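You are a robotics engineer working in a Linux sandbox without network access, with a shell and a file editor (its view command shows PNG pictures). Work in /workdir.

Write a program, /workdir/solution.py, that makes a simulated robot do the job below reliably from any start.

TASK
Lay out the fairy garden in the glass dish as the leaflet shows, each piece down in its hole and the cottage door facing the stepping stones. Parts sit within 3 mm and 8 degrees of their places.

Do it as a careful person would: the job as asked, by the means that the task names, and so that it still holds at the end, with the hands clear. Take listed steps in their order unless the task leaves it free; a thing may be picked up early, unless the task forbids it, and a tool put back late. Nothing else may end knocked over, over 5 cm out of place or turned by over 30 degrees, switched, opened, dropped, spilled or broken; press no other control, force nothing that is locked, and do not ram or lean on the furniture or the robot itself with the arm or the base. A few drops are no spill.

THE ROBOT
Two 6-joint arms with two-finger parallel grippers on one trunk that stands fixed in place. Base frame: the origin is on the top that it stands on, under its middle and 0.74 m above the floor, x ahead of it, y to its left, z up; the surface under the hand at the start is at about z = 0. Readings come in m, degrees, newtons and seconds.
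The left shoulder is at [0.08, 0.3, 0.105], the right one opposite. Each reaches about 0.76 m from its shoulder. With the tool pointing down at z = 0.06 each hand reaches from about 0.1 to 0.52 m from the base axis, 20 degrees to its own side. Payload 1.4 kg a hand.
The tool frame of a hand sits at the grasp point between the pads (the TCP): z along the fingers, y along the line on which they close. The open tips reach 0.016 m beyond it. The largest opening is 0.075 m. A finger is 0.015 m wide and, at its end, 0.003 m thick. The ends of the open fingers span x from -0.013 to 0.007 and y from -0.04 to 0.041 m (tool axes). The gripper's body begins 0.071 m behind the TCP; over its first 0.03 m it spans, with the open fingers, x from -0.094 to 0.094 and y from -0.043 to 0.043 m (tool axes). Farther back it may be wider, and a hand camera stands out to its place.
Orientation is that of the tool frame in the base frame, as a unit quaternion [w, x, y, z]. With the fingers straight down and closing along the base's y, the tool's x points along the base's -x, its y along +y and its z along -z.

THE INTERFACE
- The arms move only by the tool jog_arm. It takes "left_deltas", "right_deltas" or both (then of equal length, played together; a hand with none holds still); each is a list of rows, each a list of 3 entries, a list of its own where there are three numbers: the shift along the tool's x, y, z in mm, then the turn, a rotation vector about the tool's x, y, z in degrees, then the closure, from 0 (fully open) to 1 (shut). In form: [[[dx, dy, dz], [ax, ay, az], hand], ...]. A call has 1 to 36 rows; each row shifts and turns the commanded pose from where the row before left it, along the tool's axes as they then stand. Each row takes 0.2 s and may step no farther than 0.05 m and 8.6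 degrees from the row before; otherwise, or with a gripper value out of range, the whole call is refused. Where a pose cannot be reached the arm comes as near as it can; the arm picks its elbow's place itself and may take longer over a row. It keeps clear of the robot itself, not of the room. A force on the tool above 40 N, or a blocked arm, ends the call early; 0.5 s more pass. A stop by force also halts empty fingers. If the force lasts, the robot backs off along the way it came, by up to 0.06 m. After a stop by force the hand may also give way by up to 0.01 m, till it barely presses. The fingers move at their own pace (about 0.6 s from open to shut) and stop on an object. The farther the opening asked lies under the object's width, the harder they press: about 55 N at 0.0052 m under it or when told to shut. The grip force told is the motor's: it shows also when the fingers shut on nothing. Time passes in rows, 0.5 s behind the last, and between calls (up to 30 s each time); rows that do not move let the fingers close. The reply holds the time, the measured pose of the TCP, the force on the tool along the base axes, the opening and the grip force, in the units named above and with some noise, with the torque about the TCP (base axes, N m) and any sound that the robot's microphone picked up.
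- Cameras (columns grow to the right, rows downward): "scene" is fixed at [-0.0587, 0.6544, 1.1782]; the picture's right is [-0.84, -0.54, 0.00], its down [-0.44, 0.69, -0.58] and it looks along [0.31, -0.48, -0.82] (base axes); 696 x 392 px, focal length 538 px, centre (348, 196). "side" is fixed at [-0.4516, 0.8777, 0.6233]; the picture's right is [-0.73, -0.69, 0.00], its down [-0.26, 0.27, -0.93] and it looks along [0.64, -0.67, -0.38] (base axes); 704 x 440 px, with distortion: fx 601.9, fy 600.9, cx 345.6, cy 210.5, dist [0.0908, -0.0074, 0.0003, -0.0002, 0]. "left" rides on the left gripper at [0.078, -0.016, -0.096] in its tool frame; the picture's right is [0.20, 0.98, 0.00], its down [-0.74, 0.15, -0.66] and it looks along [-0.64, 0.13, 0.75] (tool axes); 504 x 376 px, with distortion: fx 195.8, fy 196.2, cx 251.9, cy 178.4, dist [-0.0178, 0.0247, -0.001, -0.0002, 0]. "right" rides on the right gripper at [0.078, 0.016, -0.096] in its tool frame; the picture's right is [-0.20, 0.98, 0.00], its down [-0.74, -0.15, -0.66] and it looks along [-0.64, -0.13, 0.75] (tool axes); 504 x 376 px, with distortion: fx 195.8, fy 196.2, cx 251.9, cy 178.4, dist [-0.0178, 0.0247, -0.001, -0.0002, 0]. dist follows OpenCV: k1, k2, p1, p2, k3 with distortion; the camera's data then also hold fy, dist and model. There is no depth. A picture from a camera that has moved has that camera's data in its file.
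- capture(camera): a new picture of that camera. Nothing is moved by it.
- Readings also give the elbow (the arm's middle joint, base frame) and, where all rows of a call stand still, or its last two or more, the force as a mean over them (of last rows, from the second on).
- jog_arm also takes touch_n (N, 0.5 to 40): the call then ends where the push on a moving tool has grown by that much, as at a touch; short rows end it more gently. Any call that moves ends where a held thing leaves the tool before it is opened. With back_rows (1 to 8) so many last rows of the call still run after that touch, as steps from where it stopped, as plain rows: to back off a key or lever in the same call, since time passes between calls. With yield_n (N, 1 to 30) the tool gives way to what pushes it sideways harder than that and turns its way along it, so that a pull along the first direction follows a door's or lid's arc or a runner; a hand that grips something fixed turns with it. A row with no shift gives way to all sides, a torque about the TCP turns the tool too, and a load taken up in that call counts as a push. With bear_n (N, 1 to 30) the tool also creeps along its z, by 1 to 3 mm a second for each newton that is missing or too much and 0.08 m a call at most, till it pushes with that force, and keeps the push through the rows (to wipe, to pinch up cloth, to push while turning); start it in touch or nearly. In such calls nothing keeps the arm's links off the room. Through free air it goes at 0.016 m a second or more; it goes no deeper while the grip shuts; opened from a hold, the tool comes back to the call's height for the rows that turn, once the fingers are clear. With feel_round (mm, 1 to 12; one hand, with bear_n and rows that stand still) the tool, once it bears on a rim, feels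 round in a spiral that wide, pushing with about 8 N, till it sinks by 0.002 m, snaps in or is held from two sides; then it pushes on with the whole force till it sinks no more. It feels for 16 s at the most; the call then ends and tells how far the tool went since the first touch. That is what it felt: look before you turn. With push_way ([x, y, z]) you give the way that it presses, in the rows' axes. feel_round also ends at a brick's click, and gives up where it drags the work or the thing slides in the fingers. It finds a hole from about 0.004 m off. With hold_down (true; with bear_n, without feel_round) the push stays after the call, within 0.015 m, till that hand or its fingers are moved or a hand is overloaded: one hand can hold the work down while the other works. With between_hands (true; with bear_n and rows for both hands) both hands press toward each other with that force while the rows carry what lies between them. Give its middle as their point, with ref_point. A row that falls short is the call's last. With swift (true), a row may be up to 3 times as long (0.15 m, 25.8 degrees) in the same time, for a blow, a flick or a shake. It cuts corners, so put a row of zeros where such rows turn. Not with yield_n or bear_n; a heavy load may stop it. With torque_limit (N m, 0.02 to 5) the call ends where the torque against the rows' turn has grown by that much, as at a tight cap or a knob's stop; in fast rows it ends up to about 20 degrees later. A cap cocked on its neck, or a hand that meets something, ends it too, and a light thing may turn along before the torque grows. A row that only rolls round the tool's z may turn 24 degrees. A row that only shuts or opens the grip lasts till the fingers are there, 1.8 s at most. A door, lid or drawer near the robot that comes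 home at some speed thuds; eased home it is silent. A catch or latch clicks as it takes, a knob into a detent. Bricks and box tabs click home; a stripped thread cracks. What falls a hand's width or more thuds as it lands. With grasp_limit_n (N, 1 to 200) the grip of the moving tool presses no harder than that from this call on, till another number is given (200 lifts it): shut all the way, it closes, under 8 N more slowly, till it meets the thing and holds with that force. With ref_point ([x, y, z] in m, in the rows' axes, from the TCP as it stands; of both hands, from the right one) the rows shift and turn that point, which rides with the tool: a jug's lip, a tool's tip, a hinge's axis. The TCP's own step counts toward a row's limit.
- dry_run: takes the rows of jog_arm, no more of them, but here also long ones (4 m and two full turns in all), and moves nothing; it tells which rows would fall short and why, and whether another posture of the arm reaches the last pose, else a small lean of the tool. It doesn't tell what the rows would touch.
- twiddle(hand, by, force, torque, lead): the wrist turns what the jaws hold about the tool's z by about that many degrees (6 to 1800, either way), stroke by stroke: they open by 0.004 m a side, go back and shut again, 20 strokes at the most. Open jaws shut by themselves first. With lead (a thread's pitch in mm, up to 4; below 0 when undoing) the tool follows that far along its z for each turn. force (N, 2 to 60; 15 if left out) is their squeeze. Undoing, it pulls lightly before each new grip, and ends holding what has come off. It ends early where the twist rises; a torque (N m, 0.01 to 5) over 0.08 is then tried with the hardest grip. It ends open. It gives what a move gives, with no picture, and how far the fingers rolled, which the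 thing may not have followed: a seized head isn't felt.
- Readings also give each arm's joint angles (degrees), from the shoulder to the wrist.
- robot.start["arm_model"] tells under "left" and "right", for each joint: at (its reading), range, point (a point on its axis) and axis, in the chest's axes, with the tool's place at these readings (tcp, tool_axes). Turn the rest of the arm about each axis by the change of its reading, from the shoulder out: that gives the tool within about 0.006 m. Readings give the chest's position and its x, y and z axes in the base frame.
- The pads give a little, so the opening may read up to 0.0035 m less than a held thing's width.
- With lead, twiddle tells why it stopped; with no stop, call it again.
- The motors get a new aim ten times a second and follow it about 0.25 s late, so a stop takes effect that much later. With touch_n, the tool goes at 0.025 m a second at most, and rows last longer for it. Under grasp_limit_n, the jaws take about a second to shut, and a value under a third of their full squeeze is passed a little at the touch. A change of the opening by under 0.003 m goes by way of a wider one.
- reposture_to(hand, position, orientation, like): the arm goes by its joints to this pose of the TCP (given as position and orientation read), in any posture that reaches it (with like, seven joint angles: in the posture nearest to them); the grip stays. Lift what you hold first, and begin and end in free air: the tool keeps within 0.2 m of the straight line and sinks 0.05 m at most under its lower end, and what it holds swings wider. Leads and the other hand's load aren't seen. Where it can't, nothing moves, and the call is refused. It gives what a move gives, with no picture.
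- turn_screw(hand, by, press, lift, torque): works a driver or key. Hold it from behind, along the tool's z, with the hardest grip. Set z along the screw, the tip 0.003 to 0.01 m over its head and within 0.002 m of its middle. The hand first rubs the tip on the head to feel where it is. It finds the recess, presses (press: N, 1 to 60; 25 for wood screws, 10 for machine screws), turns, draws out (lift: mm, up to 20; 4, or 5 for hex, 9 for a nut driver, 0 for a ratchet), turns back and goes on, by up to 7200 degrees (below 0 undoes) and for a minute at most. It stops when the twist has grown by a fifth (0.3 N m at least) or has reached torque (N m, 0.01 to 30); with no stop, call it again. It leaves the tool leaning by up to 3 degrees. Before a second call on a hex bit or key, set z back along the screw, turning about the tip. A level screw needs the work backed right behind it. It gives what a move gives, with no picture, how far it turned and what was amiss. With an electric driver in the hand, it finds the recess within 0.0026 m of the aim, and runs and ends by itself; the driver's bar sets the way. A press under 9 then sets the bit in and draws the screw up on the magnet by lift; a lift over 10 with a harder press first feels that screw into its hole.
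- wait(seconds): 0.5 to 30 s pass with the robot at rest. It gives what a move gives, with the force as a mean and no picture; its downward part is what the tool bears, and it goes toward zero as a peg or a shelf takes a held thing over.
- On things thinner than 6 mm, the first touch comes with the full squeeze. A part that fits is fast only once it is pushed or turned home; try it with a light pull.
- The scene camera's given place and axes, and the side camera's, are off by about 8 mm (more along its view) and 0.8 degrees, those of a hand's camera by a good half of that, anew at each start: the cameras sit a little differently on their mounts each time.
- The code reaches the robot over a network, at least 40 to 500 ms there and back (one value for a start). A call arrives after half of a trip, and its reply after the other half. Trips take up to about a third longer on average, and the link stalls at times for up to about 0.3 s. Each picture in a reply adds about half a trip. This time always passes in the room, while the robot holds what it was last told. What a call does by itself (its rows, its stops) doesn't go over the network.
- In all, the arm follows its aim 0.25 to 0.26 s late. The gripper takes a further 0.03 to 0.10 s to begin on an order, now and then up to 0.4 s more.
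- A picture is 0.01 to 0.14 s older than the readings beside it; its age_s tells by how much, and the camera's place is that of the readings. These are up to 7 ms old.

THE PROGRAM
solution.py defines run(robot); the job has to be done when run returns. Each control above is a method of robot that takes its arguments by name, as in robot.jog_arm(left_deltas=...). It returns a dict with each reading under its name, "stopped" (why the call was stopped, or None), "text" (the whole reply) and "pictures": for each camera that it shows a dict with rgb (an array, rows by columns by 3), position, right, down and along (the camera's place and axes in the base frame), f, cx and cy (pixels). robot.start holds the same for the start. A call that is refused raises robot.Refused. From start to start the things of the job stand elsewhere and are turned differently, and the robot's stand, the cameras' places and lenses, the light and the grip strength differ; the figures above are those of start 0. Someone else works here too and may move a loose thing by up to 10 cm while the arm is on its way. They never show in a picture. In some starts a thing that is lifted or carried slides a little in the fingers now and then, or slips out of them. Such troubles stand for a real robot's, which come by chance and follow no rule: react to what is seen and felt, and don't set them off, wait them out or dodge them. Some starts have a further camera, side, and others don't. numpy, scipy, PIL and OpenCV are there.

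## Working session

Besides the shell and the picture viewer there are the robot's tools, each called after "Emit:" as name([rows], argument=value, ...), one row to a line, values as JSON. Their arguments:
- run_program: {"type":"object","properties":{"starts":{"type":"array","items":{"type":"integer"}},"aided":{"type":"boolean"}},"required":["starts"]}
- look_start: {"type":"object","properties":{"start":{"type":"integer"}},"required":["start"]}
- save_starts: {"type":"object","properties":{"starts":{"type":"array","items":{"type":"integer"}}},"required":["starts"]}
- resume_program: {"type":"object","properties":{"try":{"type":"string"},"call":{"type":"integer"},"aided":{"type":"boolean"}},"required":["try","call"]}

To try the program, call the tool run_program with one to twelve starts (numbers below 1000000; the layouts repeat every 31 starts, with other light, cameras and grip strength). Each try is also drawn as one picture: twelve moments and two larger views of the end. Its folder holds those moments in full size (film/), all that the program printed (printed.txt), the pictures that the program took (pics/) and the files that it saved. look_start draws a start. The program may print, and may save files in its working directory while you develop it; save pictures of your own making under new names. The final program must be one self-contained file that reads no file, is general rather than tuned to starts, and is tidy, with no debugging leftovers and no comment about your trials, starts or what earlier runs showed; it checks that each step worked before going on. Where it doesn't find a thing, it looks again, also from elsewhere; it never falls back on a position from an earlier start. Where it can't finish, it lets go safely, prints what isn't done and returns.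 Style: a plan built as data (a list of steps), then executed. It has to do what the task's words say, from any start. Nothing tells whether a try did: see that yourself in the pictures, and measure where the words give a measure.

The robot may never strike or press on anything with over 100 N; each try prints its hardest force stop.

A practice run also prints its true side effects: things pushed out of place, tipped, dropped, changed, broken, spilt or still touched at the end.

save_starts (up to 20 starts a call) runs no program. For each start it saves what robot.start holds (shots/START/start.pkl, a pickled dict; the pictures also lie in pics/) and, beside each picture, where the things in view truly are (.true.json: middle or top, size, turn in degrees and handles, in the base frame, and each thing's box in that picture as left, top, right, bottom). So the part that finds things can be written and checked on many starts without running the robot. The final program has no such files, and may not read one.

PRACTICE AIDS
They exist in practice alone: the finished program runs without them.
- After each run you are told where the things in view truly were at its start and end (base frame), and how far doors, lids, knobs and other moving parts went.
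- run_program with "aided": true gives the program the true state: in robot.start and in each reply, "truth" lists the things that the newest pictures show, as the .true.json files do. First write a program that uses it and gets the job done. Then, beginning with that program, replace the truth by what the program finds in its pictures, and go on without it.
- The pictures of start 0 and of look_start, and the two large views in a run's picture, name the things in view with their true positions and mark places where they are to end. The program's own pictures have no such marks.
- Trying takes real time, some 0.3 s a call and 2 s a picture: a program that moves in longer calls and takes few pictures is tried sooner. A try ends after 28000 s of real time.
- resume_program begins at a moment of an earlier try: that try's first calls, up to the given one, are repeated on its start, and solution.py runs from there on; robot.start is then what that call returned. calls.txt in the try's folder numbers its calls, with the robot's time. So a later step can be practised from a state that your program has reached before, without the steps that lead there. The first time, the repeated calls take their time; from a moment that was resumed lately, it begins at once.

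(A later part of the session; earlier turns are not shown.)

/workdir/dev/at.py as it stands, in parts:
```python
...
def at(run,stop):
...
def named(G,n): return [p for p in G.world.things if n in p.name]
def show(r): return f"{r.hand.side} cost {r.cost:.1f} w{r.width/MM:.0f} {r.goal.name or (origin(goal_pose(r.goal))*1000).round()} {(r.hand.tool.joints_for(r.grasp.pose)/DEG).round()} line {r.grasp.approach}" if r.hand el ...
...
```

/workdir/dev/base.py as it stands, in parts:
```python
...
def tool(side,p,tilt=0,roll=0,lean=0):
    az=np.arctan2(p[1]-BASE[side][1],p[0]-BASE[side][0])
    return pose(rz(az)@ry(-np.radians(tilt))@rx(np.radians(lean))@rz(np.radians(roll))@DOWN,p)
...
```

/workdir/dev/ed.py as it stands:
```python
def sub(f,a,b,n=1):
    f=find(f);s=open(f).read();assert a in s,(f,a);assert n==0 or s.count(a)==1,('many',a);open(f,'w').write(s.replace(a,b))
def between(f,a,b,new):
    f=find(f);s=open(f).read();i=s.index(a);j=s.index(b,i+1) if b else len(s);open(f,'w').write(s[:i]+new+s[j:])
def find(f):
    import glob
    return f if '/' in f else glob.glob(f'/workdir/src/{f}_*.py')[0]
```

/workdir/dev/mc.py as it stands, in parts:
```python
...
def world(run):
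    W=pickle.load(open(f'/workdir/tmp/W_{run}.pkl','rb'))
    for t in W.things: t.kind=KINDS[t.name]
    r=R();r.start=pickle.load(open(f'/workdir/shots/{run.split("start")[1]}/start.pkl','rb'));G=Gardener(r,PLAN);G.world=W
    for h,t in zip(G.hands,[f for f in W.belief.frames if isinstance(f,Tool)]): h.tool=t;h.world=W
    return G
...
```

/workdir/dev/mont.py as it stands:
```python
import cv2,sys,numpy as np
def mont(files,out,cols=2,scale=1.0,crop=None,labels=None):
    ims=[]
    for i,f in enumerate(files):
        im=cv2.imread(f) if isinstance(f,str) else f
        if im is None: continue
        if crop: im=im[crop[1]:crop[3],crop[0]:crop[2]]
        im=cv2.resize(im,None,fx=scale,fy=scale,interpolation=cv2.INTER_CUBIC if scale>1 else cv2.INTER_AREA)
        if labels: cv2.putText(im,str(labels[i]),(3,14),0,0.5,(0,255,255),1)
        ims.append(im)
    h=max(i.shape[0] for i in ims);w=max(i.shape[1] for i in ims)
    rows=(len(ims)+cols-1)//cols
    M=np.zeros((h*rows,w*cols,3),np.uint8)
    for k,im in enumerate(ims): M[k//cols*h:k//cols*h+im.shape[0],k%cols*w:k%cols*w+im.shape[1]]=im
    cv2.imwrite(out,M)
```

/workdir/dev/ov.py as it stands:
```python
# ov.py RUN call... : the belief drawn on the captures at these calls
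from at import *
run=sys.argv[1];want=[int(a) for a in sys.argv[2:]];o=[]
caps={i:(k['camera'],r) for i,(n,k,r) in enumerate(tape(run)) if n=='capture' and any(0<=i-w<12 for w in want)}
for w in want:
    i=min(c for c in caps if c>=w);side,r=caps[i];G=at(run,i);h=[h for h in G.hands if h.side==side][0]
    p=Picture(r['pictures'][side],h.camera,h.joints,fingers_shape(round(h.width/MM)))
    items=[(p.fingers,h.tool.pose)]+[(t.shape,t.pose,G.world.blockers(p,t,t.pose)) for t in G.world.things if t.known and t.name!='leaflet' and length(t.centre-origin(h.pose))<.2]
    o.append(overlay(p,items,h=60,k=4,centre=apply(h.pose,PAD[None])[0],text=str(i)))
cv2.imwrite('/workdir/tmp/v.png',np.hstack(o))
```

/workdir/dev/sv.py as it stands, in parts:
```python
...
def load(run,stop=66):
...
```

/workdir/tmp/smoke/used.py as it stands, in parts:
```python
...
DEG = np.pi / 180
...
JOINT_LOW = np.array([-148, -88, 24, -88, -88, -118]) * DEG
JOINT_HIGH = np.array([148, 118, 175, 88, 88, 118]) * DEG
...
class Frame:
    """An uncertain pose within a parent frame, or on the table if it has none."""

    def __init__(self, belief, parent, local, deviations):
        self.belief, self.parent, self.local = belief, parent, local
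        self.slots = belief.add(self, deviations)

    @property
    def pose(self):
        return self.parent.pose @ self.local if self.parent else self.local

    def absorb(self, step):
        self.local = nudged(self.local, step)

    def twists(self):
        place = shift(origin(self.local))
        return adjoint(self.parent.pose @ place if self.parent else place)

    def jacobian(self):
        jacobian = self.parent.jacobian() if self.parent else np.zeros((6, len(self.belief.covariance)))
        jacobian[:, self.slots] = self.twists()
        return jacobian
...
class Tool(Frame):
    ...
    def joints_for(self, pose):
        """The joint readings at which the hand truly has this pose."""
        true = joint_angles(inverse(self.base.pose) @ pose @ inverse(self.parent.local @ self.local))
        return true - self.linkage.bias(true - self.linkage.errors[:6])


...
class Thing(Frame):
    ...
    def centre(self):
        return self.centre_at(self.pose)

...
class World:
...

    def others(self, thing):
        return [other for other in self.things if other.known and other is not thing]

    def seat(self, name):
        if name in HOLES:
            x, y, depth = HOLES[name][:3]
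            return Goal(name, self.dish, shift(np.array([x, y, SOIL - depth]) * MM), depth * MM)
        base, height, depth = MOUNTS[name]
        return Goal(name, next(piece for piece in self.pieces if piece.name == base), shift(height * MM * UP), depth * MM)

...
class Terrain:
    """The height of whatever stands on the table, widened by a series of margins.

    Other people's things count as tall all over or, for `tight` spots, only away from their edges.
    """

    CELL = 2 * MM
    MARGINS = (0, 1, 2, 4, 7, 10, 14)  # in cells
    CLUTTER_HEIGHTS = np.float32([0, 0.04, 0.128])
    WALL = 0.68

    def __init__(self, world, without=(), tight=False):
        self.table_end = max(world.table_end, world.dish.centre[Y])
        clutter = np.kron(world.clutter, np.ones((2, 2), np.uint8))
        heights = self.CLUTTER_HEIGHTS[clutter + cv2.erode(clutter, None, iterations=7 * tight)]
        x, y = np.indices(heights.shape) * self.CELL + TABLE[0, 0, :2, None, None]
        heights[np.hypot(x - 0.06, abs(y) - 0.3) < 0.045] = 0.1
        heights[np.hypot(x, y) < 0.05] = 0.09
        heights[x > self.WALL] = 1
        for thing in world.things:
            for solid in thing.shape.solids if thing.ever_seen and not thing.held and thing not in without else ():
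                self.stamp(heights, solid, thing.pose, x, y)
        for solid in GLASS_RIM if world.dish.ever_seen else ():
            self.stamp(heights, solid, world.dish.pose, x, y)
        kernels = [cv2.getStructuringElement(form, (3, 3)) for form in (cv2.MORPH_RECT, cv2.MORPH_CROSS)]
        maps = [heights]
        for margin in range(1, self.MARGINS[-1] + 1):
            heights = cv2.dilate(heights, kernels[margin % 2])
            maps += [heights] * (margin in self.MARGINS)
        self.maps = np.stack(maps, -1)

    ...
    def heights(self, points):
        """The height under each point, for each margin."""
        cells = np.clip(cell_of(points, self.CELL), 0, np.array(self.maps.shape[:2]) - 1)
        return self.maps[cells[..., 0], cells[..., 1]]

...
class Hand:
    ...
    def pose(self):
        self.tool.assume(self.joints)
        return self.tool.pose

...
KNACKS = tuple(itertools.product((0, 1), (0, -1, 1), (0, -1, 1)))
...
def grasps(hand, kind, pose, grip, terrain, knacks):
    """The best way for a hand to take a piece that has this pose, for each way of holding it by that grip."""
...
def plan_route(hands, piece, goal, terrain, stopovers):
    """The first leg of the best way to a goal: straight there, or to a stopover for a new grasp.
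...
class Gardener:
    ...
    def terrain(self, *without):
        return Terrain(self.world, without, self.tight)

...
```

View /workdir/tmp/v.png

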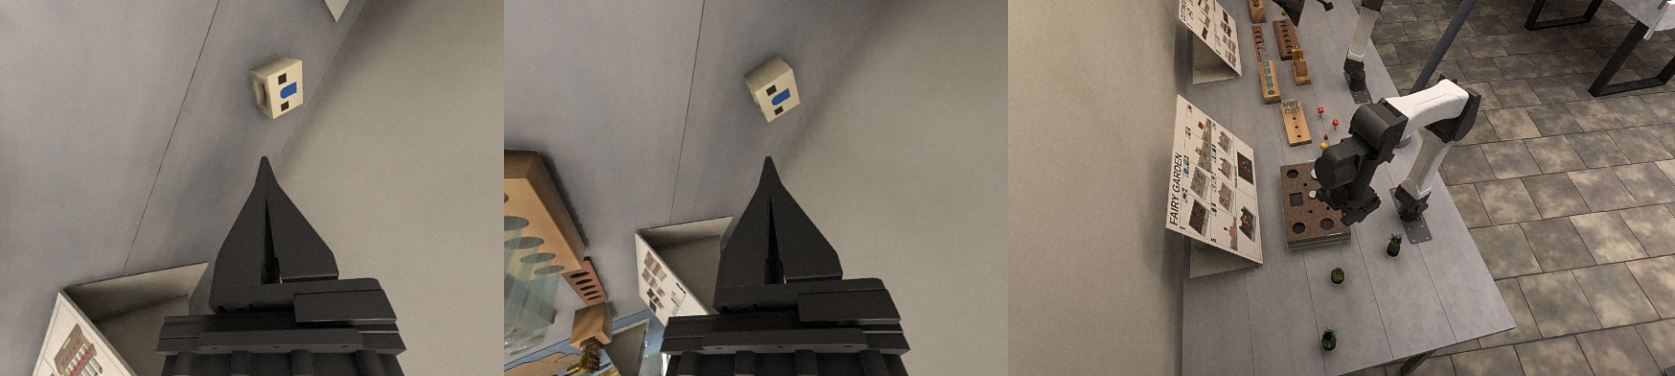

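```bash
cd /workdir/dev; cat > _t.py <<'E'
from at import *
G=at('039_start146',296);c=named(G,'cottage')[0];c.known=True
print(c.pose.round(3).tolist(), JOINT_LOW/DEG, JOINT_HIGH/DEG)
for wall in (.68,.72,.76):
    Terrain.WALL=wall
    for tight in (False,True):
        G.tight=tight;T=G.terrain(c)
        for h in G.hands:
            for g in c.kind.grips:
                f=list(grasps(h,c.kind,c.pose,g,T,KNACKS))
                print(wall,tight,h.side,g.width,len(f),[(round(x.cost),(h.tool.joints_for(x.pose)/DEG).round()) for x in sorted(f,key=lambda x:x.cost)[:1]])
        print(show(plan_route(G.hands,c,G.world.seat('cottage'),T,G.stopovers)))
E
python _t.py; cat mcr; sed -n 1,60p mc.py
```

```text
[[-0.723, 0.008, -0.691, 0.649], [0.691, 0.009, -0.723, -0.147], [-0.0, -1.0, -0.012, 0.018], [0.0, 0.0, 0.0, 1.0]] [-148.  -88.   24.  -88.  -88. -118.] [148. 118. 175.  88.  88. 118.]
0.68 False left 36 0 []
0.68 False left 44 0 []
0.68 False right 36 0 []
0.68 False right 44 0 []
none
0.68 True left 36 0 []
0.68 True left 44 0 []
0.68 True right 36 0 []
0.68 True right 44 0 []
none
0.72 False left 36 0 []
0.72 False left 44 0 []
0.72 False right 36 0 []
0.72 False right 44 61 [(4, array([  9.,  56.,  49.,  44., -21., -29.]))]
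right cost 34.7 w44 [320.  10.   0.] [  7.  47.  69.  24. -27. -27.] line [0. 0. 1.]
0.72 True left 36 0 []
0.72 True left 44 0 []
0.72 True right 36 0 []
0.72 True right 44 61 [(4, array([  9.,  56.,  49.,  44., -21., -29.]))]
right cost 34.7 w44 [320.  10.   0.] [  7.  47.  69.  24. -27. -27.] line [0. 0. 1.]
0.76 False left 36 0 []
0.76 False left 44 0 []
0.76 False right 36 0 []
0.76 False right 44 61 [(4, array([  9.,  56.,  49.,  44., -21., -29.]))]
right cost 34.7 w44 [320.  10.   0.] [  7.  47.  69.  24. -27. -27.] line [0. 0. 1.]
0.76 True left 36 0 []
0.76 True left 44 0 []
0.76 True right 36 0 []
0.76 True right 44 61 [(4, array([  9.,  56.,  49.,  44., -21., -29.]))]
right cost 34.7 w44 [320.  10.   0.] [  7.  47.  69.  24. -27. -27.] line [0. 0. 1.]
#!/bin/bash
cd /workdir/dev
(timeout 560 python mc.py $(echo $@ | tr ' ' '\n' | sed -n '1~2p') > ../tmp/f0.txt & timeout 560 python mc.py $(echo $@ | tr ' ' '\n' | sed -n '2~2p') > ../tmp/f1.txt; wait); sort -n ../tmp/f[01].txt | sed -E 's/ +/ /g; s/\. / /g; s/\.\]/]/g'
from feas import *
import core,__main__
from at import show
for k,v in vars(core).items(): setattr(__main__,k,v) if isinstance(v,type) else 0
def world(run):
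    W=pickle.load(open(f'/workdir/tmp/W_{run}.pkl','rb'))
    for t in W.things: t.kind=KINDS[t.name]
    r=R();r.start=pickle.load(open(f'/workdir/shots/{run.split("start")[1]}/start.pkl','rb'));G=Gardener(r,PLAN);G.world=W
    for h,t in zip(G.hands,[f for f in W.belief.frames if isinstance(f,Tool)]): h.tool=t;h.world=W
    return G
def case(seed):
    rng=np.random.default_rng(seed);run='027_start%d'%rng.choice([5,13,14,15,16,17,18,21]);G=world(run);W=G.world;k=rng.integers(14)
    for st in PLAN[:k]: g=W.seat(st.seat);G.piece_for(st).put(g.local,np.zeros(6),g.base,g)
    p,goal=G.piece_for(PLAN[k]),W.seat(PLAN[k].seat);T=Terrain(W,[p]);tips=[(0,0),*p.kind.tips,*p.kind.tips]
    if 'toad' in p.name: tips=[(0,77)]
    if p.name in('pond','stone'): tips=[(0,0)]*4+[(0,90)]
    x,y=tips[rng.integers(len(tips))];a=p.centre
    while 1:
        c=(a+(origin(goal_pose(goal))-a)*rng.random()+rng.normal(size=3)*.035)*(1,1,0)
        rest=turn(Z,rng.uniform(0,7))@turn(X,x*DEG)@turn(Y,y*DEG);rest=shift(c-p.centre_at(rest))@rest
        pts=apply(rest,np.vstack([p.shape.corners,p.shape.edges.point]));s=W.support(pts,p)
        if s.min()<s.max() or c[0]<0: continue
        if (T.heights(pts)[:,0]>s[0]+.003).any(): continue
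        p.put(raised(rest,s[0]-pts[:,2].min()),np.zeros(6));return G,p,goal,f"{seed} {run[9:]} {p.name} {x},{y} at {(p.centre*1000).round()} z-axis {p.pose[:3,2].round(1)}"
def play(G,p,goal):
    txt=''
    for k in range(8):
        try: q,ro=G.next_move(p,goal)
        except Setback: return txt+'FAIL'
        txt+=(q.name[:3] if q is not p else '')+f"{ro.hand.side[0].upper()}{np.arccos(-ro.grasp.pose[2,2]*.99999)/DEG:.0f}w{ro.width/MM:.0f}({ro.cost:.0f}) ";q.put(goal_pose(ro.goal),np.zeros(6))
        if ro.goal is goal: return txt
    return txt+'LOOP'
if __name__=='__main__':
  for seed in map(int,sys.argv[1:]):
    G,p,goal,s=case(seed);t=time.time();print(s,play(G,p,goal),round(time.time()-t),'s',flush=True)
```

```bash
cd /workdir/dev; grep -h "find leaflet" ../runs/039*/out.txt | sed -E 's/.*leaflet \[\(([^)]*)\).*/\1/' | awk -F, '{printf "%s,%s |", $3,$4}'; cat > _t.py <<'E'
from core import *
o=[]
for s in (22,30,1,13,0,19,26,8):
    d=pickle.load(open(f'/workdir/shots/{s}/start.pkl','rb'))['pictures']['scene']
    x,y=np.meshgrid(np.arange(.45,.9,.002),np.arange(-.6,.7,.002));P=np.stack([x,y,0*x],-1)-d['position']
    z=P@d['along'];u=d['cx']+d['f']*(P@d['right'])/z;v=d['cy']+d['f']*(P@d['down'])/z
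    im=cv2.remap(d['rgb'][...,::-1].copy(),u.astype('f4'),v.astype('f4'),1)
    for X_ in (.68,.72,.76): im[::6,int((X_-.45)/.002)]=(0,0,255)
    o.append(im)
cv2.imwrite('../tmp/v.png',np.hstack(o))
E
python _t.py
```

```text
 429, 521 | 460, -447 | 447, 174 | 454, -693 | 500, -674 | 499, 203 | 508, -752 | 509, -753 | 497, -659 | 497, -668 | 503, -682 | 503, -682 | 506, -765 | 506, -763 | 498, -761 | 496, -757 | 494, 1 |, | 428, 520 | 453, -442 | 450, -781 | 452, 96 | 493, -752 | 494, -752 |
```

View /workdir/tmp/v.png

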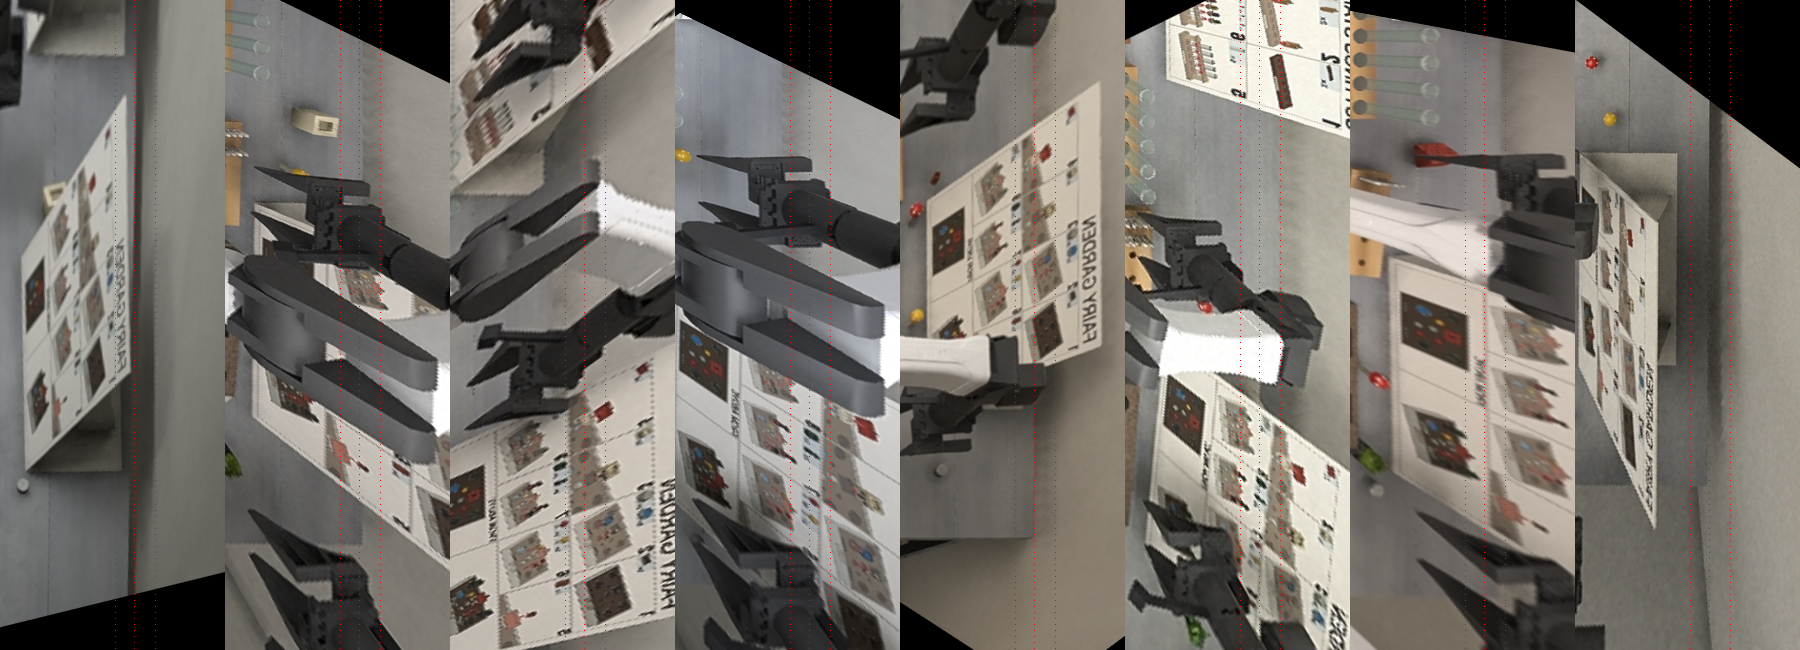

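```bash
cd /workdir/dev; cat > _e.py <<'E'
from ed import *
sub('p6','''    WALL = 0.68
''','')
sub('p6','''        heights[x > self.WALL] = 1
''','''        heights[x > world.wall] = 1
''')
sub('p5','''    def others(self, thing):
''','''    @property
    def wall(self):
        """How far ahead the room is free: the leaflets stand in front of the wall."""
        return max(min((leaflet.centre[X] for leaflet in self.leaflets if leaflet.known), default=0) + 0.13, 0.68)

    def others(self, thing):
''')
E
python _e.py; grep -n ROUTE ../runs/039_start152/out.txt | tail -5 | cut -c1-120; ./lg 039_start152 500 660 'DRY|hover|regained' 170 | head -50
```

```text
184:412 ROUTE fern left cost 2.2 tilt 5 width 36 right fern [ -5.7   9.3 115.3  49.6  -1.5  -3.0]
200:442 ROUTE moss left cost 1.7 tilt 5 width 36 moss [-72.2 -17.8 141.4  53.1   3.4  65.0]
218:480 ROUTE fence right cost 1.9 tilt 10 width 52 left fence [ 26.4  22.6  98.6  61.5  12.3 -66.7]
356:797 ROUTE fence right cost 4.2 tilt 20 width 52 left fence [ 17.1  17.4 101.8  63.3  22.6 104.4]
375:834 ROUTE fence right cost 1.1 tilt 10 width 52 right fence [  6.0  14.5 105.6  58.2  13.0  92.6]
500 watch [38.6 64.1] [0.2 0 0.1 0.4 0.1 -0.8] | err [0.8 0.4 -2.6] tilt 1/10 foot 068
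502 watch [37.0 67.4] [0 0.2 -0.1 0.4 0.1 -0.3] | err [1.7 0.6 -2.1] tilt 0/11 foot 058
507 landed 0 0.7 of 10.0 [0 0 0.1 -0.5 -0.1 -9.3] [1.1 5.7 7.0] | err [2.5 -1.1 -1.1] tilt 0/11 foot 05
510 watch [37.0 64.8] [0 0.1 0 0.1 0 -0.0] | err [1.3 0.3 -2.3] tilt 1/11 foot 058
513 landed 1 0.1 of 10.0 [-0.5 0.2 -0.3 0.4 1.2 -9.9] [0.6 4.9 7.5] | err [3.6 -0.5 -0.5] tilt 0/11 foot 05
517 watch [37.5 65.4] [0.1 -0.2 0.1 -0.1 0 -0.1] | err [1.6 0.3 -1.8] tilt 1/11 foot 067
519 watch [33.0 62.8] [-0.1 1.3 0.1 0.7 0 0.6] | err [2.1 0.8 -2.5] tilt 2/11 foot 061
526 landed 2 0.9 of 10.0 [0 0 -0.1 0.4 -0.7 -9.1] [0.1 3.4 7.1] | err [3.7 -0.4 -1.3] tilt 0/12 foot 05
529 watch [31.6 66.9] [0 -0.1 -0.1 -0.2 0 -0.4] | err [1.8 0 -2.0] tilt 0/12 foot 055
534 landed 3 0 of 10.0 [-0.8 0.5 0.1 -2.6 -1.1 -10.0] [0.1 3.3 6.0] | err [3.6 -1.3 -0.4] tilt 1/11 foot 05
542 landed 4 0 of 10.0 [-0.1 0 -0.2 0.6 -0.8 -10.0] [0.2 4.1 5.6] | err [3.4 -0.4 -0.4] tilt 0/12 foot 05
545 watch [27.8 65.6] [0 -0.3 0 -0.1 0 -0.3] | err [2.3 0.4 -1.0] tilt 1/12 foot 051
553 landed 5 -0.1 of 10.0 [-0.9 0.4 -0.1 0.5 -0.3 -10.1] [-0.4 -0.6 6.4] | err [3.5 -1.1 -0.3] tilt 1/11 foot 05
559 landed 6 -0.1 of 10.0 [-0.8 -0.1 -0.1 2.6 0.3 -10.1] [-0.5 4.1 9.0] | err [3.5 -0.6 -0.3] tilt 1/12 foot 05
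562 watch [35.5 68.7] [0 -0.2 0 0 0 0] | err [1.6 0.4 -2.0] tilt 0/11 foot 056
565 landed 7 -0.1 of 10.0 [-0.5 0.3 0.2 -0.5 2.2 -10.1] [0.2 4.3 7.7] | err [3.5 -0.5 -0.3] tilt 1/11 foot 05
569 landed 8 0 of 10.0 [-0.8 0 0.1 -0.4 -0.7 -10.0] [0.5 5.9 9.7] | err [3.4 -0.7 -0.4] tilt 1/11 foot 05
573 watch [35.6 65.5] [0.1 -1.2 0 -0.5 0 -0.6] | err [1.9 0.6 -1.0] tilt 1/11 foot 063
575 watch [33.8 68.5] [0 0.7 -0.1 0.5 0 0.5] | err [2.1 0 -2.1] tilt 1/10 foot 056
578 landed 9 0.3 of 10.0 [-0.6 0.3 0.3 -3.6 0.3 -9.7] [-1.1 1.0 6.9] | err [3.6 -0.6 -0.7] tilt 1/11 foot 05
587 landed 10 0 of 10.0 [0 0.5 0 -4.0 0.2 -10.1] [0.7 5.7 6.9] | err [3.9 -1.3 0.7] tilt 1/10 foot 05
590 watch [34.8 63.1] [0 0.1 0.2 0 0 0.1] | err [1.9 0.2 -1.8] tilt 0/11 foot 058
595 landed 11 -0.4 of 10.0 [-0.5 -0.1 0.2 0.6 -2.8 -10.4] [1.1 5.0 7.4] | err [4.5 -1.5 -0.0] tilt 1/11 foot 05
602 landed 12 -0.5 of 10.0 [-0.8 0 0.1 1.7 -4.4 -10.5] [0.9 5.1 7.4] | err [4.3 -1.0 0.1] tilt 1/11 foot 05
605 watch [33.2 61.2] [0 0.1 -0.1 -0.1 0 -0.1] | err [2.5 0.4 -1.5] tilt 0/11 foot 053
610 landed 13 0 of 10.0 [-0.3 0.1 -0.1 3.6 0.4 -10.0] [1.1 4.7 9.1] | err [3.5 -0.7 -0.4] tilt 0/11 foot 05
616 landed 14 -0.5 of 10.0 [-0.2 0 -0.2 1.7 0.8 -10.5] [0.5 5.0 6.7] | err [4.4 -1.0 0.1] tilt 0/11 foot 05
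619 watch [30.2 66.7] [0 -0.2 0 0 0 -0.1] | err [1.7 0.1 -1.7] tilt 1/11 foot 051
623 landed 15 -0.7 of 10.0 [-0.9 0.1 -0.2 1.3 0.6 -10.7] [1.1 8.4 8.5] | err [3.7 -1.1 0.3] tilt 1/11 foot 05
632 landed 16 -0.2 of 10.0 [-0.1 0 -0.2 0.7 3.7 -10.2] [-0.9 5.4 6.1] | err [3.4 -0.9 -0.3] tilt 0/11 foot 05
635 watch [35.7 63.9] [0 0.4 0 0.1 0 0.1] | err [2.2 0.3 -2.4] tilt 1/11 foot 06
640 landed 17 0.3 of 10.0 [-0.5 0.3 0 -2.7 1.8 -9.7] [0.4 5.0 8.7] | err [3.6 -1.1 -0.7] tilt 1/11 foot 05
Setback: the right hand does not get the fence into its hole.
644 watch [39.9 67.3] [0 0.4 0.2 0.1 0 0.1] | err [2.1 0.2 -2.1] tilt 1/12 foot 076
646 watch [37.7 68.6] [0 -0.5 0 -0.1 0 -0.1] | err [1.2 0.1 -1.6] tilt 1/12 foot 056
648 landed 0 0.5 of 10.0 [-0.1 -0.1 0.1 -0.9 -0.2 -9.5] [-1.3 2.7 8.8] | err [3.9 -0.9 -0.9] tilt 0/11 foot 05
651 watch [40.7 70.0] [0 0 -0.1 0 0 0] | err [1.5 0.1 -1.8] tilt 0/11 foot 055
655 landed 1 0 of 10.0 [0 0 0 0.3 0.3 -10.0] [0 3.8 8.1] | err [3.6 -0.4 -0.4] tilt 0/11 foot 05
659 watch [44.1 62.8] [0.1 -0.7 0 -0.3 0 -0.3] | err [1.5 -0.2 -1.0] tilt 1/11 foot 072
```

```bash
cd /workdir/dev; ./lg 039_start152 480 500 'DRY|hover|regained' 170; ./lg 039_start152 797 834 'DRY|hover|regained' 170 | grep -E "watch|held"; python ov.py 039_start152 499 502; cat ../src/p3*
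```

```text
480 verify 0.54 True [-0.1 -0.1 0 0 -0.2 0.1] | err [-0.7 -0.4 0] tilt 0/0 foot 04
480 ROUTE fence right cost 1.9 tilt 10 width 52 left fence [26.4 22.6 98.6 61.5 12.3 -66.7]
485 sight fence 0.47 [0.1 0 0.1 0 0.2 0] | err [-3.2 1.9 -0.2] tilt 0/0 foot 011
487 sight fence 0.50 [0.1 0 0 0 -0.1 -0.0] | err [-3.2 1.8 -0.2] tilt 0/0 foot 011
490 down 0 [0 0.6 0 -0.7 0.3 0.2] | err [-3.2 1.8 -0.2] tilt 0/0 foot 011
493 held 50.90 [0 0 0 -1.1 0 -0.0] | err [-2.3 1.9 -0.2] tilt 0/0 foot 011
497 shifted fence 30.16 1.00 [-1.1 -11.3 0.1 9.3 -0.5 3.1]
497 watch [43.2 69.1] [-1.3 11.2 -0.5 7.2 0 2.3] | err [1.0 0.8 -3.3] tilt 12/1 foot 086
500 watch [38.6 64.1] [0.2 0 0.1 0.4 0.1 -0.8] | err [0.8 0.4 -2.6] tilt 1/10 foot 068
808 held 50.90 [0 0.2 0 2.3 0 -2.1] | err [-1.6 1.3 -0.2] tilt 0/0 foot 011
812 watch [50.8 76.2] [-0.2 1.3 -0.1 -0.2 -0.4 -0.3] | err [-0.4 0 0.6] tilt 1/0 foot 071
814 watch [51.7 72.6] [0.1 0.3 0.1 0.1 0 0] | err [1.5 0.4 0.8] tilt 0/1 foot 053
824 watch [51.3 60.0] [0 -0.1 0 0 0 -0.1] | err [1.2 0.2 1.0] tilt 0/2 foot 055
# ----------------------------------------------------------------------------- pictures

DIRECTIONS = 8
Outline = namedtuple("Outline", "point pixel normal weight side")
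Patches = namedtuple("Patches", "point weight paint")
Fit = namedtuple("Fit", "score evidence pose information pull shown")


class Picture:
    """One picture, with the means to compare a posed shape with it."""

    def __init__(self, data, camera, joints=None, fingers=None):
        self.rgb = np.ascontiguousarray(data["rgb"], np.uint8)
        self.size = np.array(self.rgb.shape[1::-1])
        self.focal = np.array([data["f"], data.get("fy", data["f"])])
        self.middle = np.array([data["cx"], data["cy"]])
        self.distortion = np.array(data.get("dist", np.zeros(5)), float)
        self.camera, self.joints, self.fingers = camera, joints, fingers
        self.refresh()

    def refresh(self):
        """Take the camera's pose from the newest calibration."""
        self.blockers = [(ROBOT_STANDS, np.eye(4))]
        if self.joints is not None:
            self.camera.parent.assume(self.joints)
            self.blockers.append((self.fingers, self.camera.parent.pose))
        self.pose = self.camera.pose
        self.eye = origin(self.pose)

    def project(self, points):
        local = (points - self.eye) @ self.pose[:3, :3]
        depth = np.maximum(local[..., Z], 1e-4)
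        x, y = np.clip(local[..., X] / depth, -2, 2), np.clip(local[..., Y] / depth, -2, 2)
        k1, k2, p1, p2, k3 = self.distortion
        r = x * x + y * y
        gain = 1 + r * (k1 + r * (k2 + r * k3))
        bent = [x * gain + 2 * p1 * x * y + p2 * (r + 2 * x * x), y * gain + p1 * (r + 2 * y * y) + 2 * p2 * x * y]
        return self.middle + self.focal * np.stack(bent, -1)

    def scale(self, point):
        """Pixels to a metre at a point."""
        return self.focal[0] / length(point - self.eye)

    def sees(self, points, blockers=()):
        pixels = self.project(points)
        seen = ((pixels > 3) & (pixels < self.size - 4)).all(-1)
        for shape, pose in [*self.blockers, *blockers]:
            if not seen.any():
                break
            local = apply(inverse(pose), np.vstack([self.eye, points]))
            eye, local = local[0], local[1:]
            rays = unit(local - eye)
            for solid in shape.solids:
                towards = solid.centre - eye
                close = seen & (towards @ towards - (rays @ towards) ** 2 < solid.radius ** 2)
                if close.any():
                    seen[close] = ~solid.hides(eye, local[close])
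        return seen

    @staticmethod
    def sample(image, pixels):
        pixels = pixels.astype(np.float32)
        if pixels.ndim == 2:
            return cv2.remap(image, pixels[None], None, cv2.INTER_LINEAR)[0]
        return cv2.remap(image, pixels, None, cv2.INTER_LINEAR)

    @cached_property
    def clear(self):
        """1 where the robot is not in the way."""
        mask = np.ones(self.rgb.shape[:2], np.uint8)
        for shape, pose in self.blockers:
            for solid in shape.solids:
                corners = apply(pose, solid.corners)
                ahead = corners[(corners - self.eye) @ self.pose[:3, Z] > 5 * MM]
                if len(ahead):
                    cv2.fillConvexPoly(mask, cv2.convexHull(self.project(ahead).astype(np.int32)), 0)
        return cv2.erode(mask, np.ones((5, 5)))

    @cached_property
    def white(self):
        """The colour of the grey table in this picture."""
        table = grid(np.arange(0, 0.6, 0.01), np.arange(-0.7, 0.8, 0.01), [0])
        table = table[self.sees(table)]
        sources = [self.sample(self.rgb, self.project(table))] if len(table) else []
        for colours in sources + [self.rgb[::4, ::4].reshape(-1, 3)]:
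            high, low = colours.max(1).astype(float), colours.min(1)
            grey = colours[(high > 80) & (low > 0.76 * high) & (high < 250)]
            if len(grey) > 150:
                blueness = grey[:, 2] / grey[:, 0]
                return np.median(grey[blueness >= np.median(blueness)], 0).astype(np.float32)
        return np.full(3, 150, np.float32)

    def paint_maps(self):
        """For each paint, how well each pixel agrees with it (0 to 100)."""
        hue, saturation, value = cv2.split(cv2.cvtColor(self.rgb / self.white, cv2.COLOR_RGB2HSV))
        hue[hue > 300] -= 360
        green = np.ascontiguousarray(self.rgb[..., 1])
        contrast = green / (cv2.medianBlur(green, 61) + np.float32(1))
        maps = []
        for bands in PAINTS.values():
            agreement = np.float32(1)
            for channel, (a, b, c, d) in zip((hue, saturation, value, contrast), bands):
                agreement = np.minimum(agreement, np.minimum((channel - a) / (b - a), (d - channel) / (d - c)))
            maps.append((100 * np.maximum(agreement, 0)).astype(np.int8))
        return maps

    def paint(self, name):
        return self.responses[DIRECTIONS + PAINT_INDEX[name]].view(np.uint8)

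    @cached_property
    def gradients(self):
        """The slopes of each colour along the rows and the columns, in 32nds of a level a pixel."""
        smooth = cv2.GaussianBlur(self.rgb.astype(np.float32), (0, 0), 0.6)
        return [cv2.Scharr(smooth, cv2.CV_32F, *order).astype(np.int16) for order in ((1, 0), (0, 1))]

    @cached_property
    def responses(self):
        """Maps (-100 to 100) of edges in each direction, followed by those of the paints."""
        gx, gy = (cv2.GaussianBlur(gradient / np.float32(32), (0, 0), 0.7) for gradient in self.gradients)
        xx, yy, xy = (np.einsum("ijk,ijk->ij", a, b) for a, b in ((gx, gx), (gy, gy), (gx, gy)))
        gain = 100 / (xx + yy + 30)
        angles = np.arange(DIRECTIONS, dtype=np.float32) * 2 * np.pi / DIRECTIONS
        maps = [((xx - yy) * np.cos(angle) + 2 * xy * np.sin(angle)) * gain for angle in angles]
        maps = np.concatenate([np.array(maps, np.int8), self.paint_maps()])
        maps[:, [0, -1]] = maps[:, :, [0, -1]] = 0
        return maps

    def outline(self, shape, pose, blockers):
        """The edges of a shape that show, and their share of those that face the camera."""
        edges = shape.edges
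        view = apply(inverse(pose), self.eye[None]) - edges.point
        first, second = (view * edges.face).sum(1) > 0, (view * edges.other_face).sum(1) > 0
        edges = subset(edges, np.where(edges.sharp, first | second, first ^ second))
        points = apply(pose, edges.point)
        pixels = self.project(points)
        along = (self.project(points + 0.1 * edges.along @ pose[:3, :3].T) - pixels) * 10
        outline = Outline(points, pixels, unit(along[:, ::-1] * (-1, 1)), length(along) * edges.trust, edges.side)
        seen = self.sees(points, [(shape, pose), *blockers])
        return subset(outline, seen), edges.trust[seen].sum() / max(edges.trust.sum(), 1e-9)

    def patches(self, shape, pose, blockers):
        """The painted spots of a shape that show; small marks count for more than their area."""
        spots = shape.spots
        area = spots.area * (unit(apply(inverse(pose), self.eye[None]) - spots.point) * spots.face).sum(1)
        patches = subset(Patches(apply(pose, spots.point), area, spots.paint), area > 0.2 * spots.area)
        patches = subset(patches, self.sees(patches.point, [(shape, pose), *blockers]))
        weight = patches.weight / np.sqrt(np.bincount(patches.paint, patches.weight)[patches.paint])
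        return patches._replace(weight=weight / max(weight.sum(), 1e-9))

    def lookup(self, channels, pixels):
        columns = np.clip(pixels[..., 0], 0, self.size[0] - 1)
        rows = np.clip(pixels[..., 1], 0, self.size[1] - 1)
        return self.responses.ravel().take((channels * self.size[1] + rows) * self.size[0] + columns)

    def nearest_edges(self, outline, reach):
        """How far along each normal the picture's edge lies, and how clear it is (0 to 1)."""
        steps = np.arange(-reach - 0.5, reach + 0.51, 0.5)
        probes = outline.pixel[:, None] + steps[:, None] * outline.normal[:, None]
        gx, gy = (cv2.remap(image, probes.astype(np.float32), None, cv2.INTER_CUBIC) / 32 for image in self.gradients)
        across = gx * outline.normal[:, None, :1] + gy * outline.normal[:, None, 1:]
        strength = length(across) * (across.sum(-1) * outline.side[:, None] >= 0)
        clarity = (strength ** 2 / ((gx * gx + gy * gy).sum(-1) + 12)) ** 2
        before, here, after = strength[:, :-2], strength[:, 1:-1], strength[:, 2:]
        clarity = clarity[:, 1:-1] * ((here >= before) & (here > after))
        best = (clarity * np.sqrt(here) / (1 + 2 * (steps[1:-1] / reach) ** 2)).argmax(1)
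        before, here, after, clarity = (v[np.arange(len(best)), best] for v in (before, here, after, clarity))
        between = np.clip(0.25 * (before - after) / np.minimum(before - 2 * here + after, -1e-6), -0.5, 0.5)
        return steps[best + 1] + between, clarity

    def scan(self, shape, pose, doubt, blockers):
        """Coarse search round a pose, as wide as its covariance: (merit, pose) pairs, best first."""
        outline, patches = self.outline(shape, pose, blockers)[0], self.patches(shape, pose, blockers)
        if len(outline.point) < 6 or len(patches.point) < 2:
            return []
        outline = subset(outline, np.searchsorted(np.cumsum(outline.weight), np.arange(0.5, 70) / 70 * outline.weight.sum()))
        patches = subset(patches, np.searchsorted(np.cumsum(patches.weight), np.arange(0.5, 35) / 35))
        direction = np.arctan2(outline.normal[:, 1], outline.normal[:, 0]) * DIRECTIONS / np.pi
        channels = np.r_[direction.round().astype(int) % DIRECTIONS, patches.paint + DIRECTIONS].astype(np.int32)
        points = apply(inverse(pose), np.vstack([outline.point, patches.point]))
        values, vectors = np.linalg.eigh(doubt)
        root = vectors * np.sqrt(np.maximum(values, 0))

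        # Split the doubt into what slides the shape across the picture and what deforms it.
        pixels = self.project(apply(pose, points))
        motion = (self.project(apply(nudged(pose, 0.01 * root.T), points)) - pixels) / 0.01
        slide = motion.mean(1)
        unslide = np.linalg.solve(slide.T @ slide + 0.3 * np.eye(2), slide.T)
        draws = np.random.default_rng(0).normal(size=(60, 6))
        draws -= draws @ slide @ unslide
        deformation = np.sqrt(np.square(np.tensordot(draws, motion, 1)).sum(-1).mean())
        draws = np.vstack([np.zeros(6), draws[:int(8 * deformation ** 2)]])
        reach = np.minimum(3 * length(slide.T) + 1, 70)
        stride = 1 if reach.max() < 7 else 2 if reach.max() < 30 else 3
        slides = grid(*(np.arange(-(r // stride), r // stride + 1) * stride for r in reach)).astype(np.int32)
        cost = np.square(slides @ unslide).sum(1)
        slides, cost = slides[cost < 12], cost[cost < 12]
        found = []
        for draw, pixels in zip(draws, self.project(apply(nudged(pose, draws @ root.T), points))):
            merit = self.lookup(channels, pixels.round().astype(np.int32) + slides[:, None]).mean(1) / 100 - 0.004 * cost
            best = merit.argmax()
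            found.append((merit[best], root @ (draw + slides[best] @ unslide)))
        found.sort(key=lambda pair: -pair[0])
        return [(merit, nudged(pose, step)) for merit, step in found[:3]]

    def refine(self, shape, start, pose, doubt, blockers, reaches=(4, 3, 2, 2, 1.5)):
        """Pull a shape from `start` onto the picture's edges, with (pose, doubt) as the prior."""
        step = change(pose, start)
        for reach in reaches:
            current = nudged(pose, step)
            outline, shown = self.outline(shape, current, blockers)
            if len(outline.point) < 6:
                return None
            offset, clarity = self.nearest_edges(outline, reach)
            moved = self.project(outline.point + 1e-5 * np.eye(3)[:, None]) - outline.pixel
            slope = (moved * outline.normal).sum(-1).T / 1e-5
            jacobian = np.c_[np.cross(outline.point - origin(current), slope), slope]
            target = offset + jacobian @ step
            for _ in range(3):
                weight = 2 * outline.weight * clarity / (1 + (offset / (0.3 * reach)) ** 2) ** 1.5
                information, pull = (jacobian.T * weight) @ jacobian, (jacobian.T * weight) @ target
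                step = doubt @ np.linalg.solve(np.eye(6) + information @ doubt, pull)
                offset = target - jacobian @ step
        current = nudged(pose, step)
        edges = np.average(clarity * np.exp(-0.5 * (offset / 0.7) ** 2), weights=outline.weight + 1e-9)
        score = edges * self.painted(shape, current, blockers)
        extent = (outline.weight / self.scale(outline.point)).sum() / shape.radius
        return Fit(score, score * extent ** 0.75, current, information, pull, shown)

    def painted(self, shape, pose, blockers):
        """How well the picture's colours agree with those of a posed shape (0 to 1)."""
        patches = self.patches(shape, pose, blockers)
        pixels = self.project(patches.point).round().astype(int)
        return self.lookup(patches.paint + DIRECTIONS, pixels) @ patches.weight / 100

    def match(self, shape, pose, doubt, blockers=()):
        """The best fit of a shape near a pose, or None if it is out of sight."""
        fits = [self.refine(shape, start, pose, doubt, blockers) for _, start in self.scan(shape, pose, doubt, blockers)]
        return max(filter(None, fits), key=lambda fit: fit.evidence, default=None)
```

View /workdir/tmp/v.png

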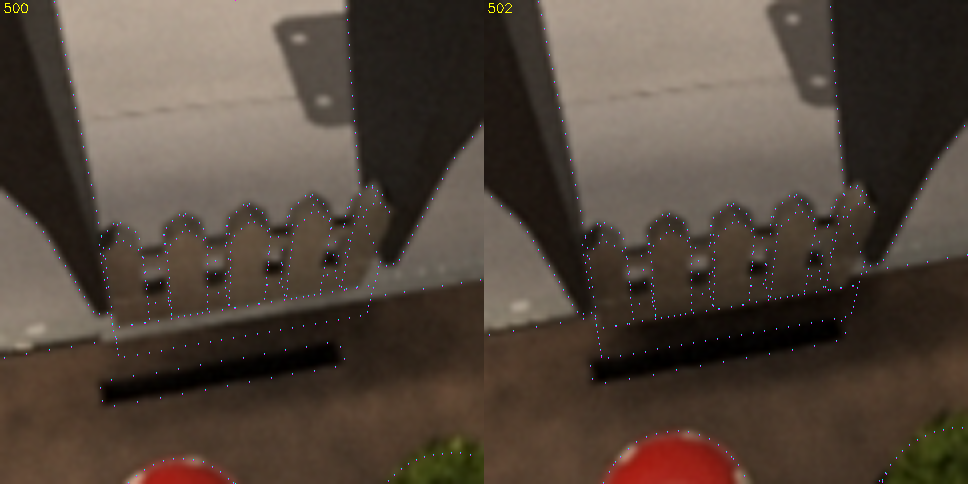

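```bash
cd /workdir/dev; cat ../src/p2_*| sed -n 1,140p; grep -h "shifted fence" ../runs/03[3-9]*/out.txt | cut -c1-100 | head -20
```

```text
# ------------------------------------------------------------------------------- shapes
# Sizes are in millimetres. A model's origin is the middle of its foot.

# Paint: trapezoids of hue (degrees), saturation, brightness (the table's is 1) and, where
# given, brightness against the surroundings.
ANY = (-999, -998, 998, 999)
PAINTS = {
    "red": ((-18, -8, 11, 14.5), (0.25, 0.42, 2, 3), (0.1, 0.2, 8, 9)),
    "terracotta": ((10, 14, 22, 26), (0.28, 0.42, 2, 3), (0.12, 0.22, 8, 9)),
    "yellow": ((35, 39.5, 58, 66), (0.33, 0.48, 2, 3), (0.2, 0.38, 8, 9)),
    "green": ((54, 64, 125, 145), (0.15, 0.3, 2, 3), (0.04, 0.1, 8, 9)),
    "blue": ((180, 192, 235, 250), (0.12, 0.28, 2, 3), (0.12, 0.22, 8, 9)),
    "wood": ((24, 29, 39, 48), (0.24, 0.33, 0.6, 0.72), (0.45, 0.7, 8, 9)),
    "soil": ((12, 20, 33, 40), (0.13, 0.21, 0.42, 0.52), (0.2, 0.32, 0.98, 1.2)),
    "cream": ((28, 35, 62, 75), (0.06, 0.13, 0.33, 0.42), (0.2, 0.4, 8, 9)),
    "dark": (ANY, (-2, -1, 0.45, 0.6), (-2, -1, 0.45, 0.62)),
    "pale": (ANY, (-2, -1, 0.28, 0.42), (0.15, 0.33, 8, 9)),
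    "light": (ANY, (-2, -1, 0.2, 0.3), (0.6, 0.8, 8, 9), (1.02, 1.14, 8, 9)),
    "paper": (ANY, (-2, -1, 0.18, 0.26), (1.1, 1.25, 8, 9)),
}
PAINT_INDEX = {name: k for k, name in enumerate(PAINTS)}

# Samples along edges and over faces. An edge with a `side` of 1 is dark on its left.
Edges = namedtuple("Edges", "point along face other_face sharp side trust")
Spots = namedtuple("Spots", "point face area paint")


def ring(radius, z, x=0.0, y=0.0, count=32):
    angle = np.arange(count) * 2 * np.pi / count
    return np.c_[x + radius * np.cos(angle), y + radius * np.sin(angle), np.full(count, z)]


def rectangle(half_x, half_y, z, x=0.0, y=0.0):
    return np.array([(x + i * half_x, y + j * half_y, z) for i, j in ((1, 1), (-1, 1), (-1, -1), (1, -1))])


def turned(*profile):
    """A body of revolution through (radius, height) pairs."""
    return np.vstack([ring(radius, z, count=32 if len(profile) < 4 else 20) for radius, z in profile])


def box(half_x, half_y, bottom, top, x=0.0, y=0.0):
    return np.vstack([rectangle(half_x, half_y, z, x, y) for z in (bottom, top)])


def joined(parts):
    return type(parts[0])(*map(np.concatenate, zip(*parts)))


def subset(samples, keep):
    return type(samples)(*(field[keep] for field in samples))


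def sample_edge(start, end, face, other_face, step, side, trust):
    count = int(np.ceil(length(end - start) / step))
    points = start + np.outer((np.arange(count) + 0.5) / count, end - start)
    sharp = face is other_face or face @ other_face < 0.8
    fields = ((end - start) / count, face, other_face, sharp, side, trust)
    return Edges(points, *(np.repeat([field], count, 0) for field in fields))


def sample_faces(triangles, faces, step, paint):
    areas = length(np.cross(triangles[:, 1] - triangles[:, 0], triangles[:, 2] - triangles[:, 0])) / 2
    count = int(np.clip(areas.sum() / (2 * step) ** 2, 8, 120))
    random = np.random.default_rng(0)
    which = np.searchsorted(np.cumsum(areas), (np.arange(count) + 0.5) / count * areas.sum())
    points = np.einsum("nk,nkd->nd", random.dirichlet((2, 2, 2), count), triangles[which])
    return Spots(points, faces[which], np.full(count, areas.sum() / count), np.full(count, PAINT_INDEX[paint]))


class Solid:
    """A convex body. `trust` says how well its edges show in pictures."""

    def __init__(self, points, paint=None, trust=1.0):
        self.hull = ConvexHull(np.asarray(points, float) * MM)
        self.corners = self.hull.points[self.hull.vertices]
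        self.planes = np.unique(self.hull.equations.round(7), axis=0)
        self.centre = (self.corners.min(0) + self.corners.max(0)) / 2
        self.radius = length(self.corners - self.centre).max()
        self.paint, self.trust = paint, trust

    def edges(self, step):
        faces = self.hull.equations[:, :3]
        for i, (corners, neighbours) in enumerate(zip(self.hull.simplices, self.hull.neighbors)):
            for k, j in enumerate(neighbours):
                if j > i and faces[i] @ faces[j] < 0.9999:
                    start, end = self.hull.points[np.delete(corners, k)]
                    yield sample_edge(start, end, faces[i], faces[j], step, 0, self.trust)

    def spots(self, step):
        return sample_faces(self.hull.points[self.hull.simplices], self.hull.equations[:, :3], step, self.paint)

    def hides(self, eye, points):
        """Which of the points lie behind or inside the body, as seen from the eye."""
        normals, offsets = self.planes[:, :3], self.planes[:, 3] + 0.15 * MM
        at_eye = normals @ eye + offsets
        rate = (points - eye) @ normals.T
        crossing = -at_eye / np.where(abs(rate) < 1e-12, 1e-12, rate)
        enters = np.where(rate < 0, crossing, 0).max(1)
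        leaves = np.where(rate >= 0, crossing, 1).min(1)
        return enters < np.minimum(leaves, 1)


class Patch:
    """A flat mark or a hole's mouth; its corners run anticlockwise as seen from outside."""

    def __init__(self, points, paint=None, trust=1.0, darker=True):
        self.corners = np.asarray(points, float) * MM
        self.face = unit(np.cross(self.corners[1] - self.corners[0], self.corners[2] - self.corners[1]))
        self.paint, self.trust, self.darker = paint, trust, darker

    def edges(self, step):
        for start, end in zip(self.corners, np.roll(self.corners, -1, 0)):
            yield sample_edge(start, end, self.face, self.face, step, int(self.darker), self.trust)

    def spots(self, step):
        fan = np.stack([self.corners, np.roll(self.corners, -1, 0), 0 * self.corners + self.corners.mean(0)], 1)
        return sample_faces(fan, np.tile(self.face, (len(fan), 1)), step, self.paint)


class Stroke:
    """An open line that shows from one side."""

    paint, trust = None, 1.0

    def __init__(self, points, face):
        self.corners, self.face = np.asarray(points, float) * MM, np.asarray(face, float)

    def edges(self, step):
        for start, end in itertools.pairwise(self.corners):
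            yield sample_edge(start, end, self.face, self.face, step, 0, self.trust)


class Shape:
    """What a thing looks like and what room it takes. A `rough` one has edges that stray from the model's."""

    def __init__(self, *parts, step=2.5, rough=1.0):
        self.solids = [part for part in parts if isinstance(part, Solid)]
        self.edges = joined([edge for part in parts if part.trust for edge in part.edges(step * MM)])
        self.spots = joined([part.spots(step * MM) for part in parts if part.paint])
474     shifted fence 34.00 1.00 [-0.4  9.7 -0.1 -5.4 -0.9  2.3]
478     shifted fence 25.14 1.00 [-1.3 -7.8 -0.9  2.8 -2.2  1.5]
599     shifted fence 13.07 1.00 [-1.4 -4.6  0.8  2.3 -0.4 -1.5]
466     shifted fence 7.82 1.00 [ 0.3  0.1 -0.4 -4.6 -1.4 -0.0]
539     shifted fence 4.84 1.00 [ 0.4  4.2  0.1 -2.7  0.0  0.8]
640     shifted fence 32.00 1.00 [-0.0 -5.8  0.1  5.5 -0.4  4.1]
648     shifted fence 5.94 1.00 [ 0.2  3.1  0.0 -0.2 -0.3  2.8]
723     shifted fence 15.99 1.00 [ 2.0 -4.8 -0.7  1.7  1.2 -2.8]
649     shifted fence 11.31 1.00 [ 1.0 -4.6 -0.4  2.4  0.9 -1.0]
660     shifted fence 13.46 1.00 [-1.7 -5.2  1.4  2.3 -0.4 -1.9]
640     shifted fence 14.16 1.00 [-0.7 -4.9  0.6  2.1 -0.0 -2.3]
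497     shifted fence 30.16 1.00 [ -1.1 -11.3   0.1   9.3  -0.5   3.1]
637     shifted fence 13.18 1.00 [-1.6 -4.6  1.2  2.3 -0.4 -1.5]
500     shifted fence 24.39 1.00 [ 7.2 -5.1 -2.6  2.8 -0.5 -5.6]
503     shifted fence 30.84 1.00 [-5.0  2.7  2.3 -0.8 -1.4  5.7]
553     shifted fence 6.93 1.00 [-0.1  0.1 -0.4 -3.9  1.0 -0.2]
565     shifted fence 18.55 1.00 [ 3.0 -8.8 -1.6  4.9 -2.0 -1.1]
568     shifted fence 97.64 1.00 [-0.2  9.2  0.2 -2.7 -0.3  5.9]
```

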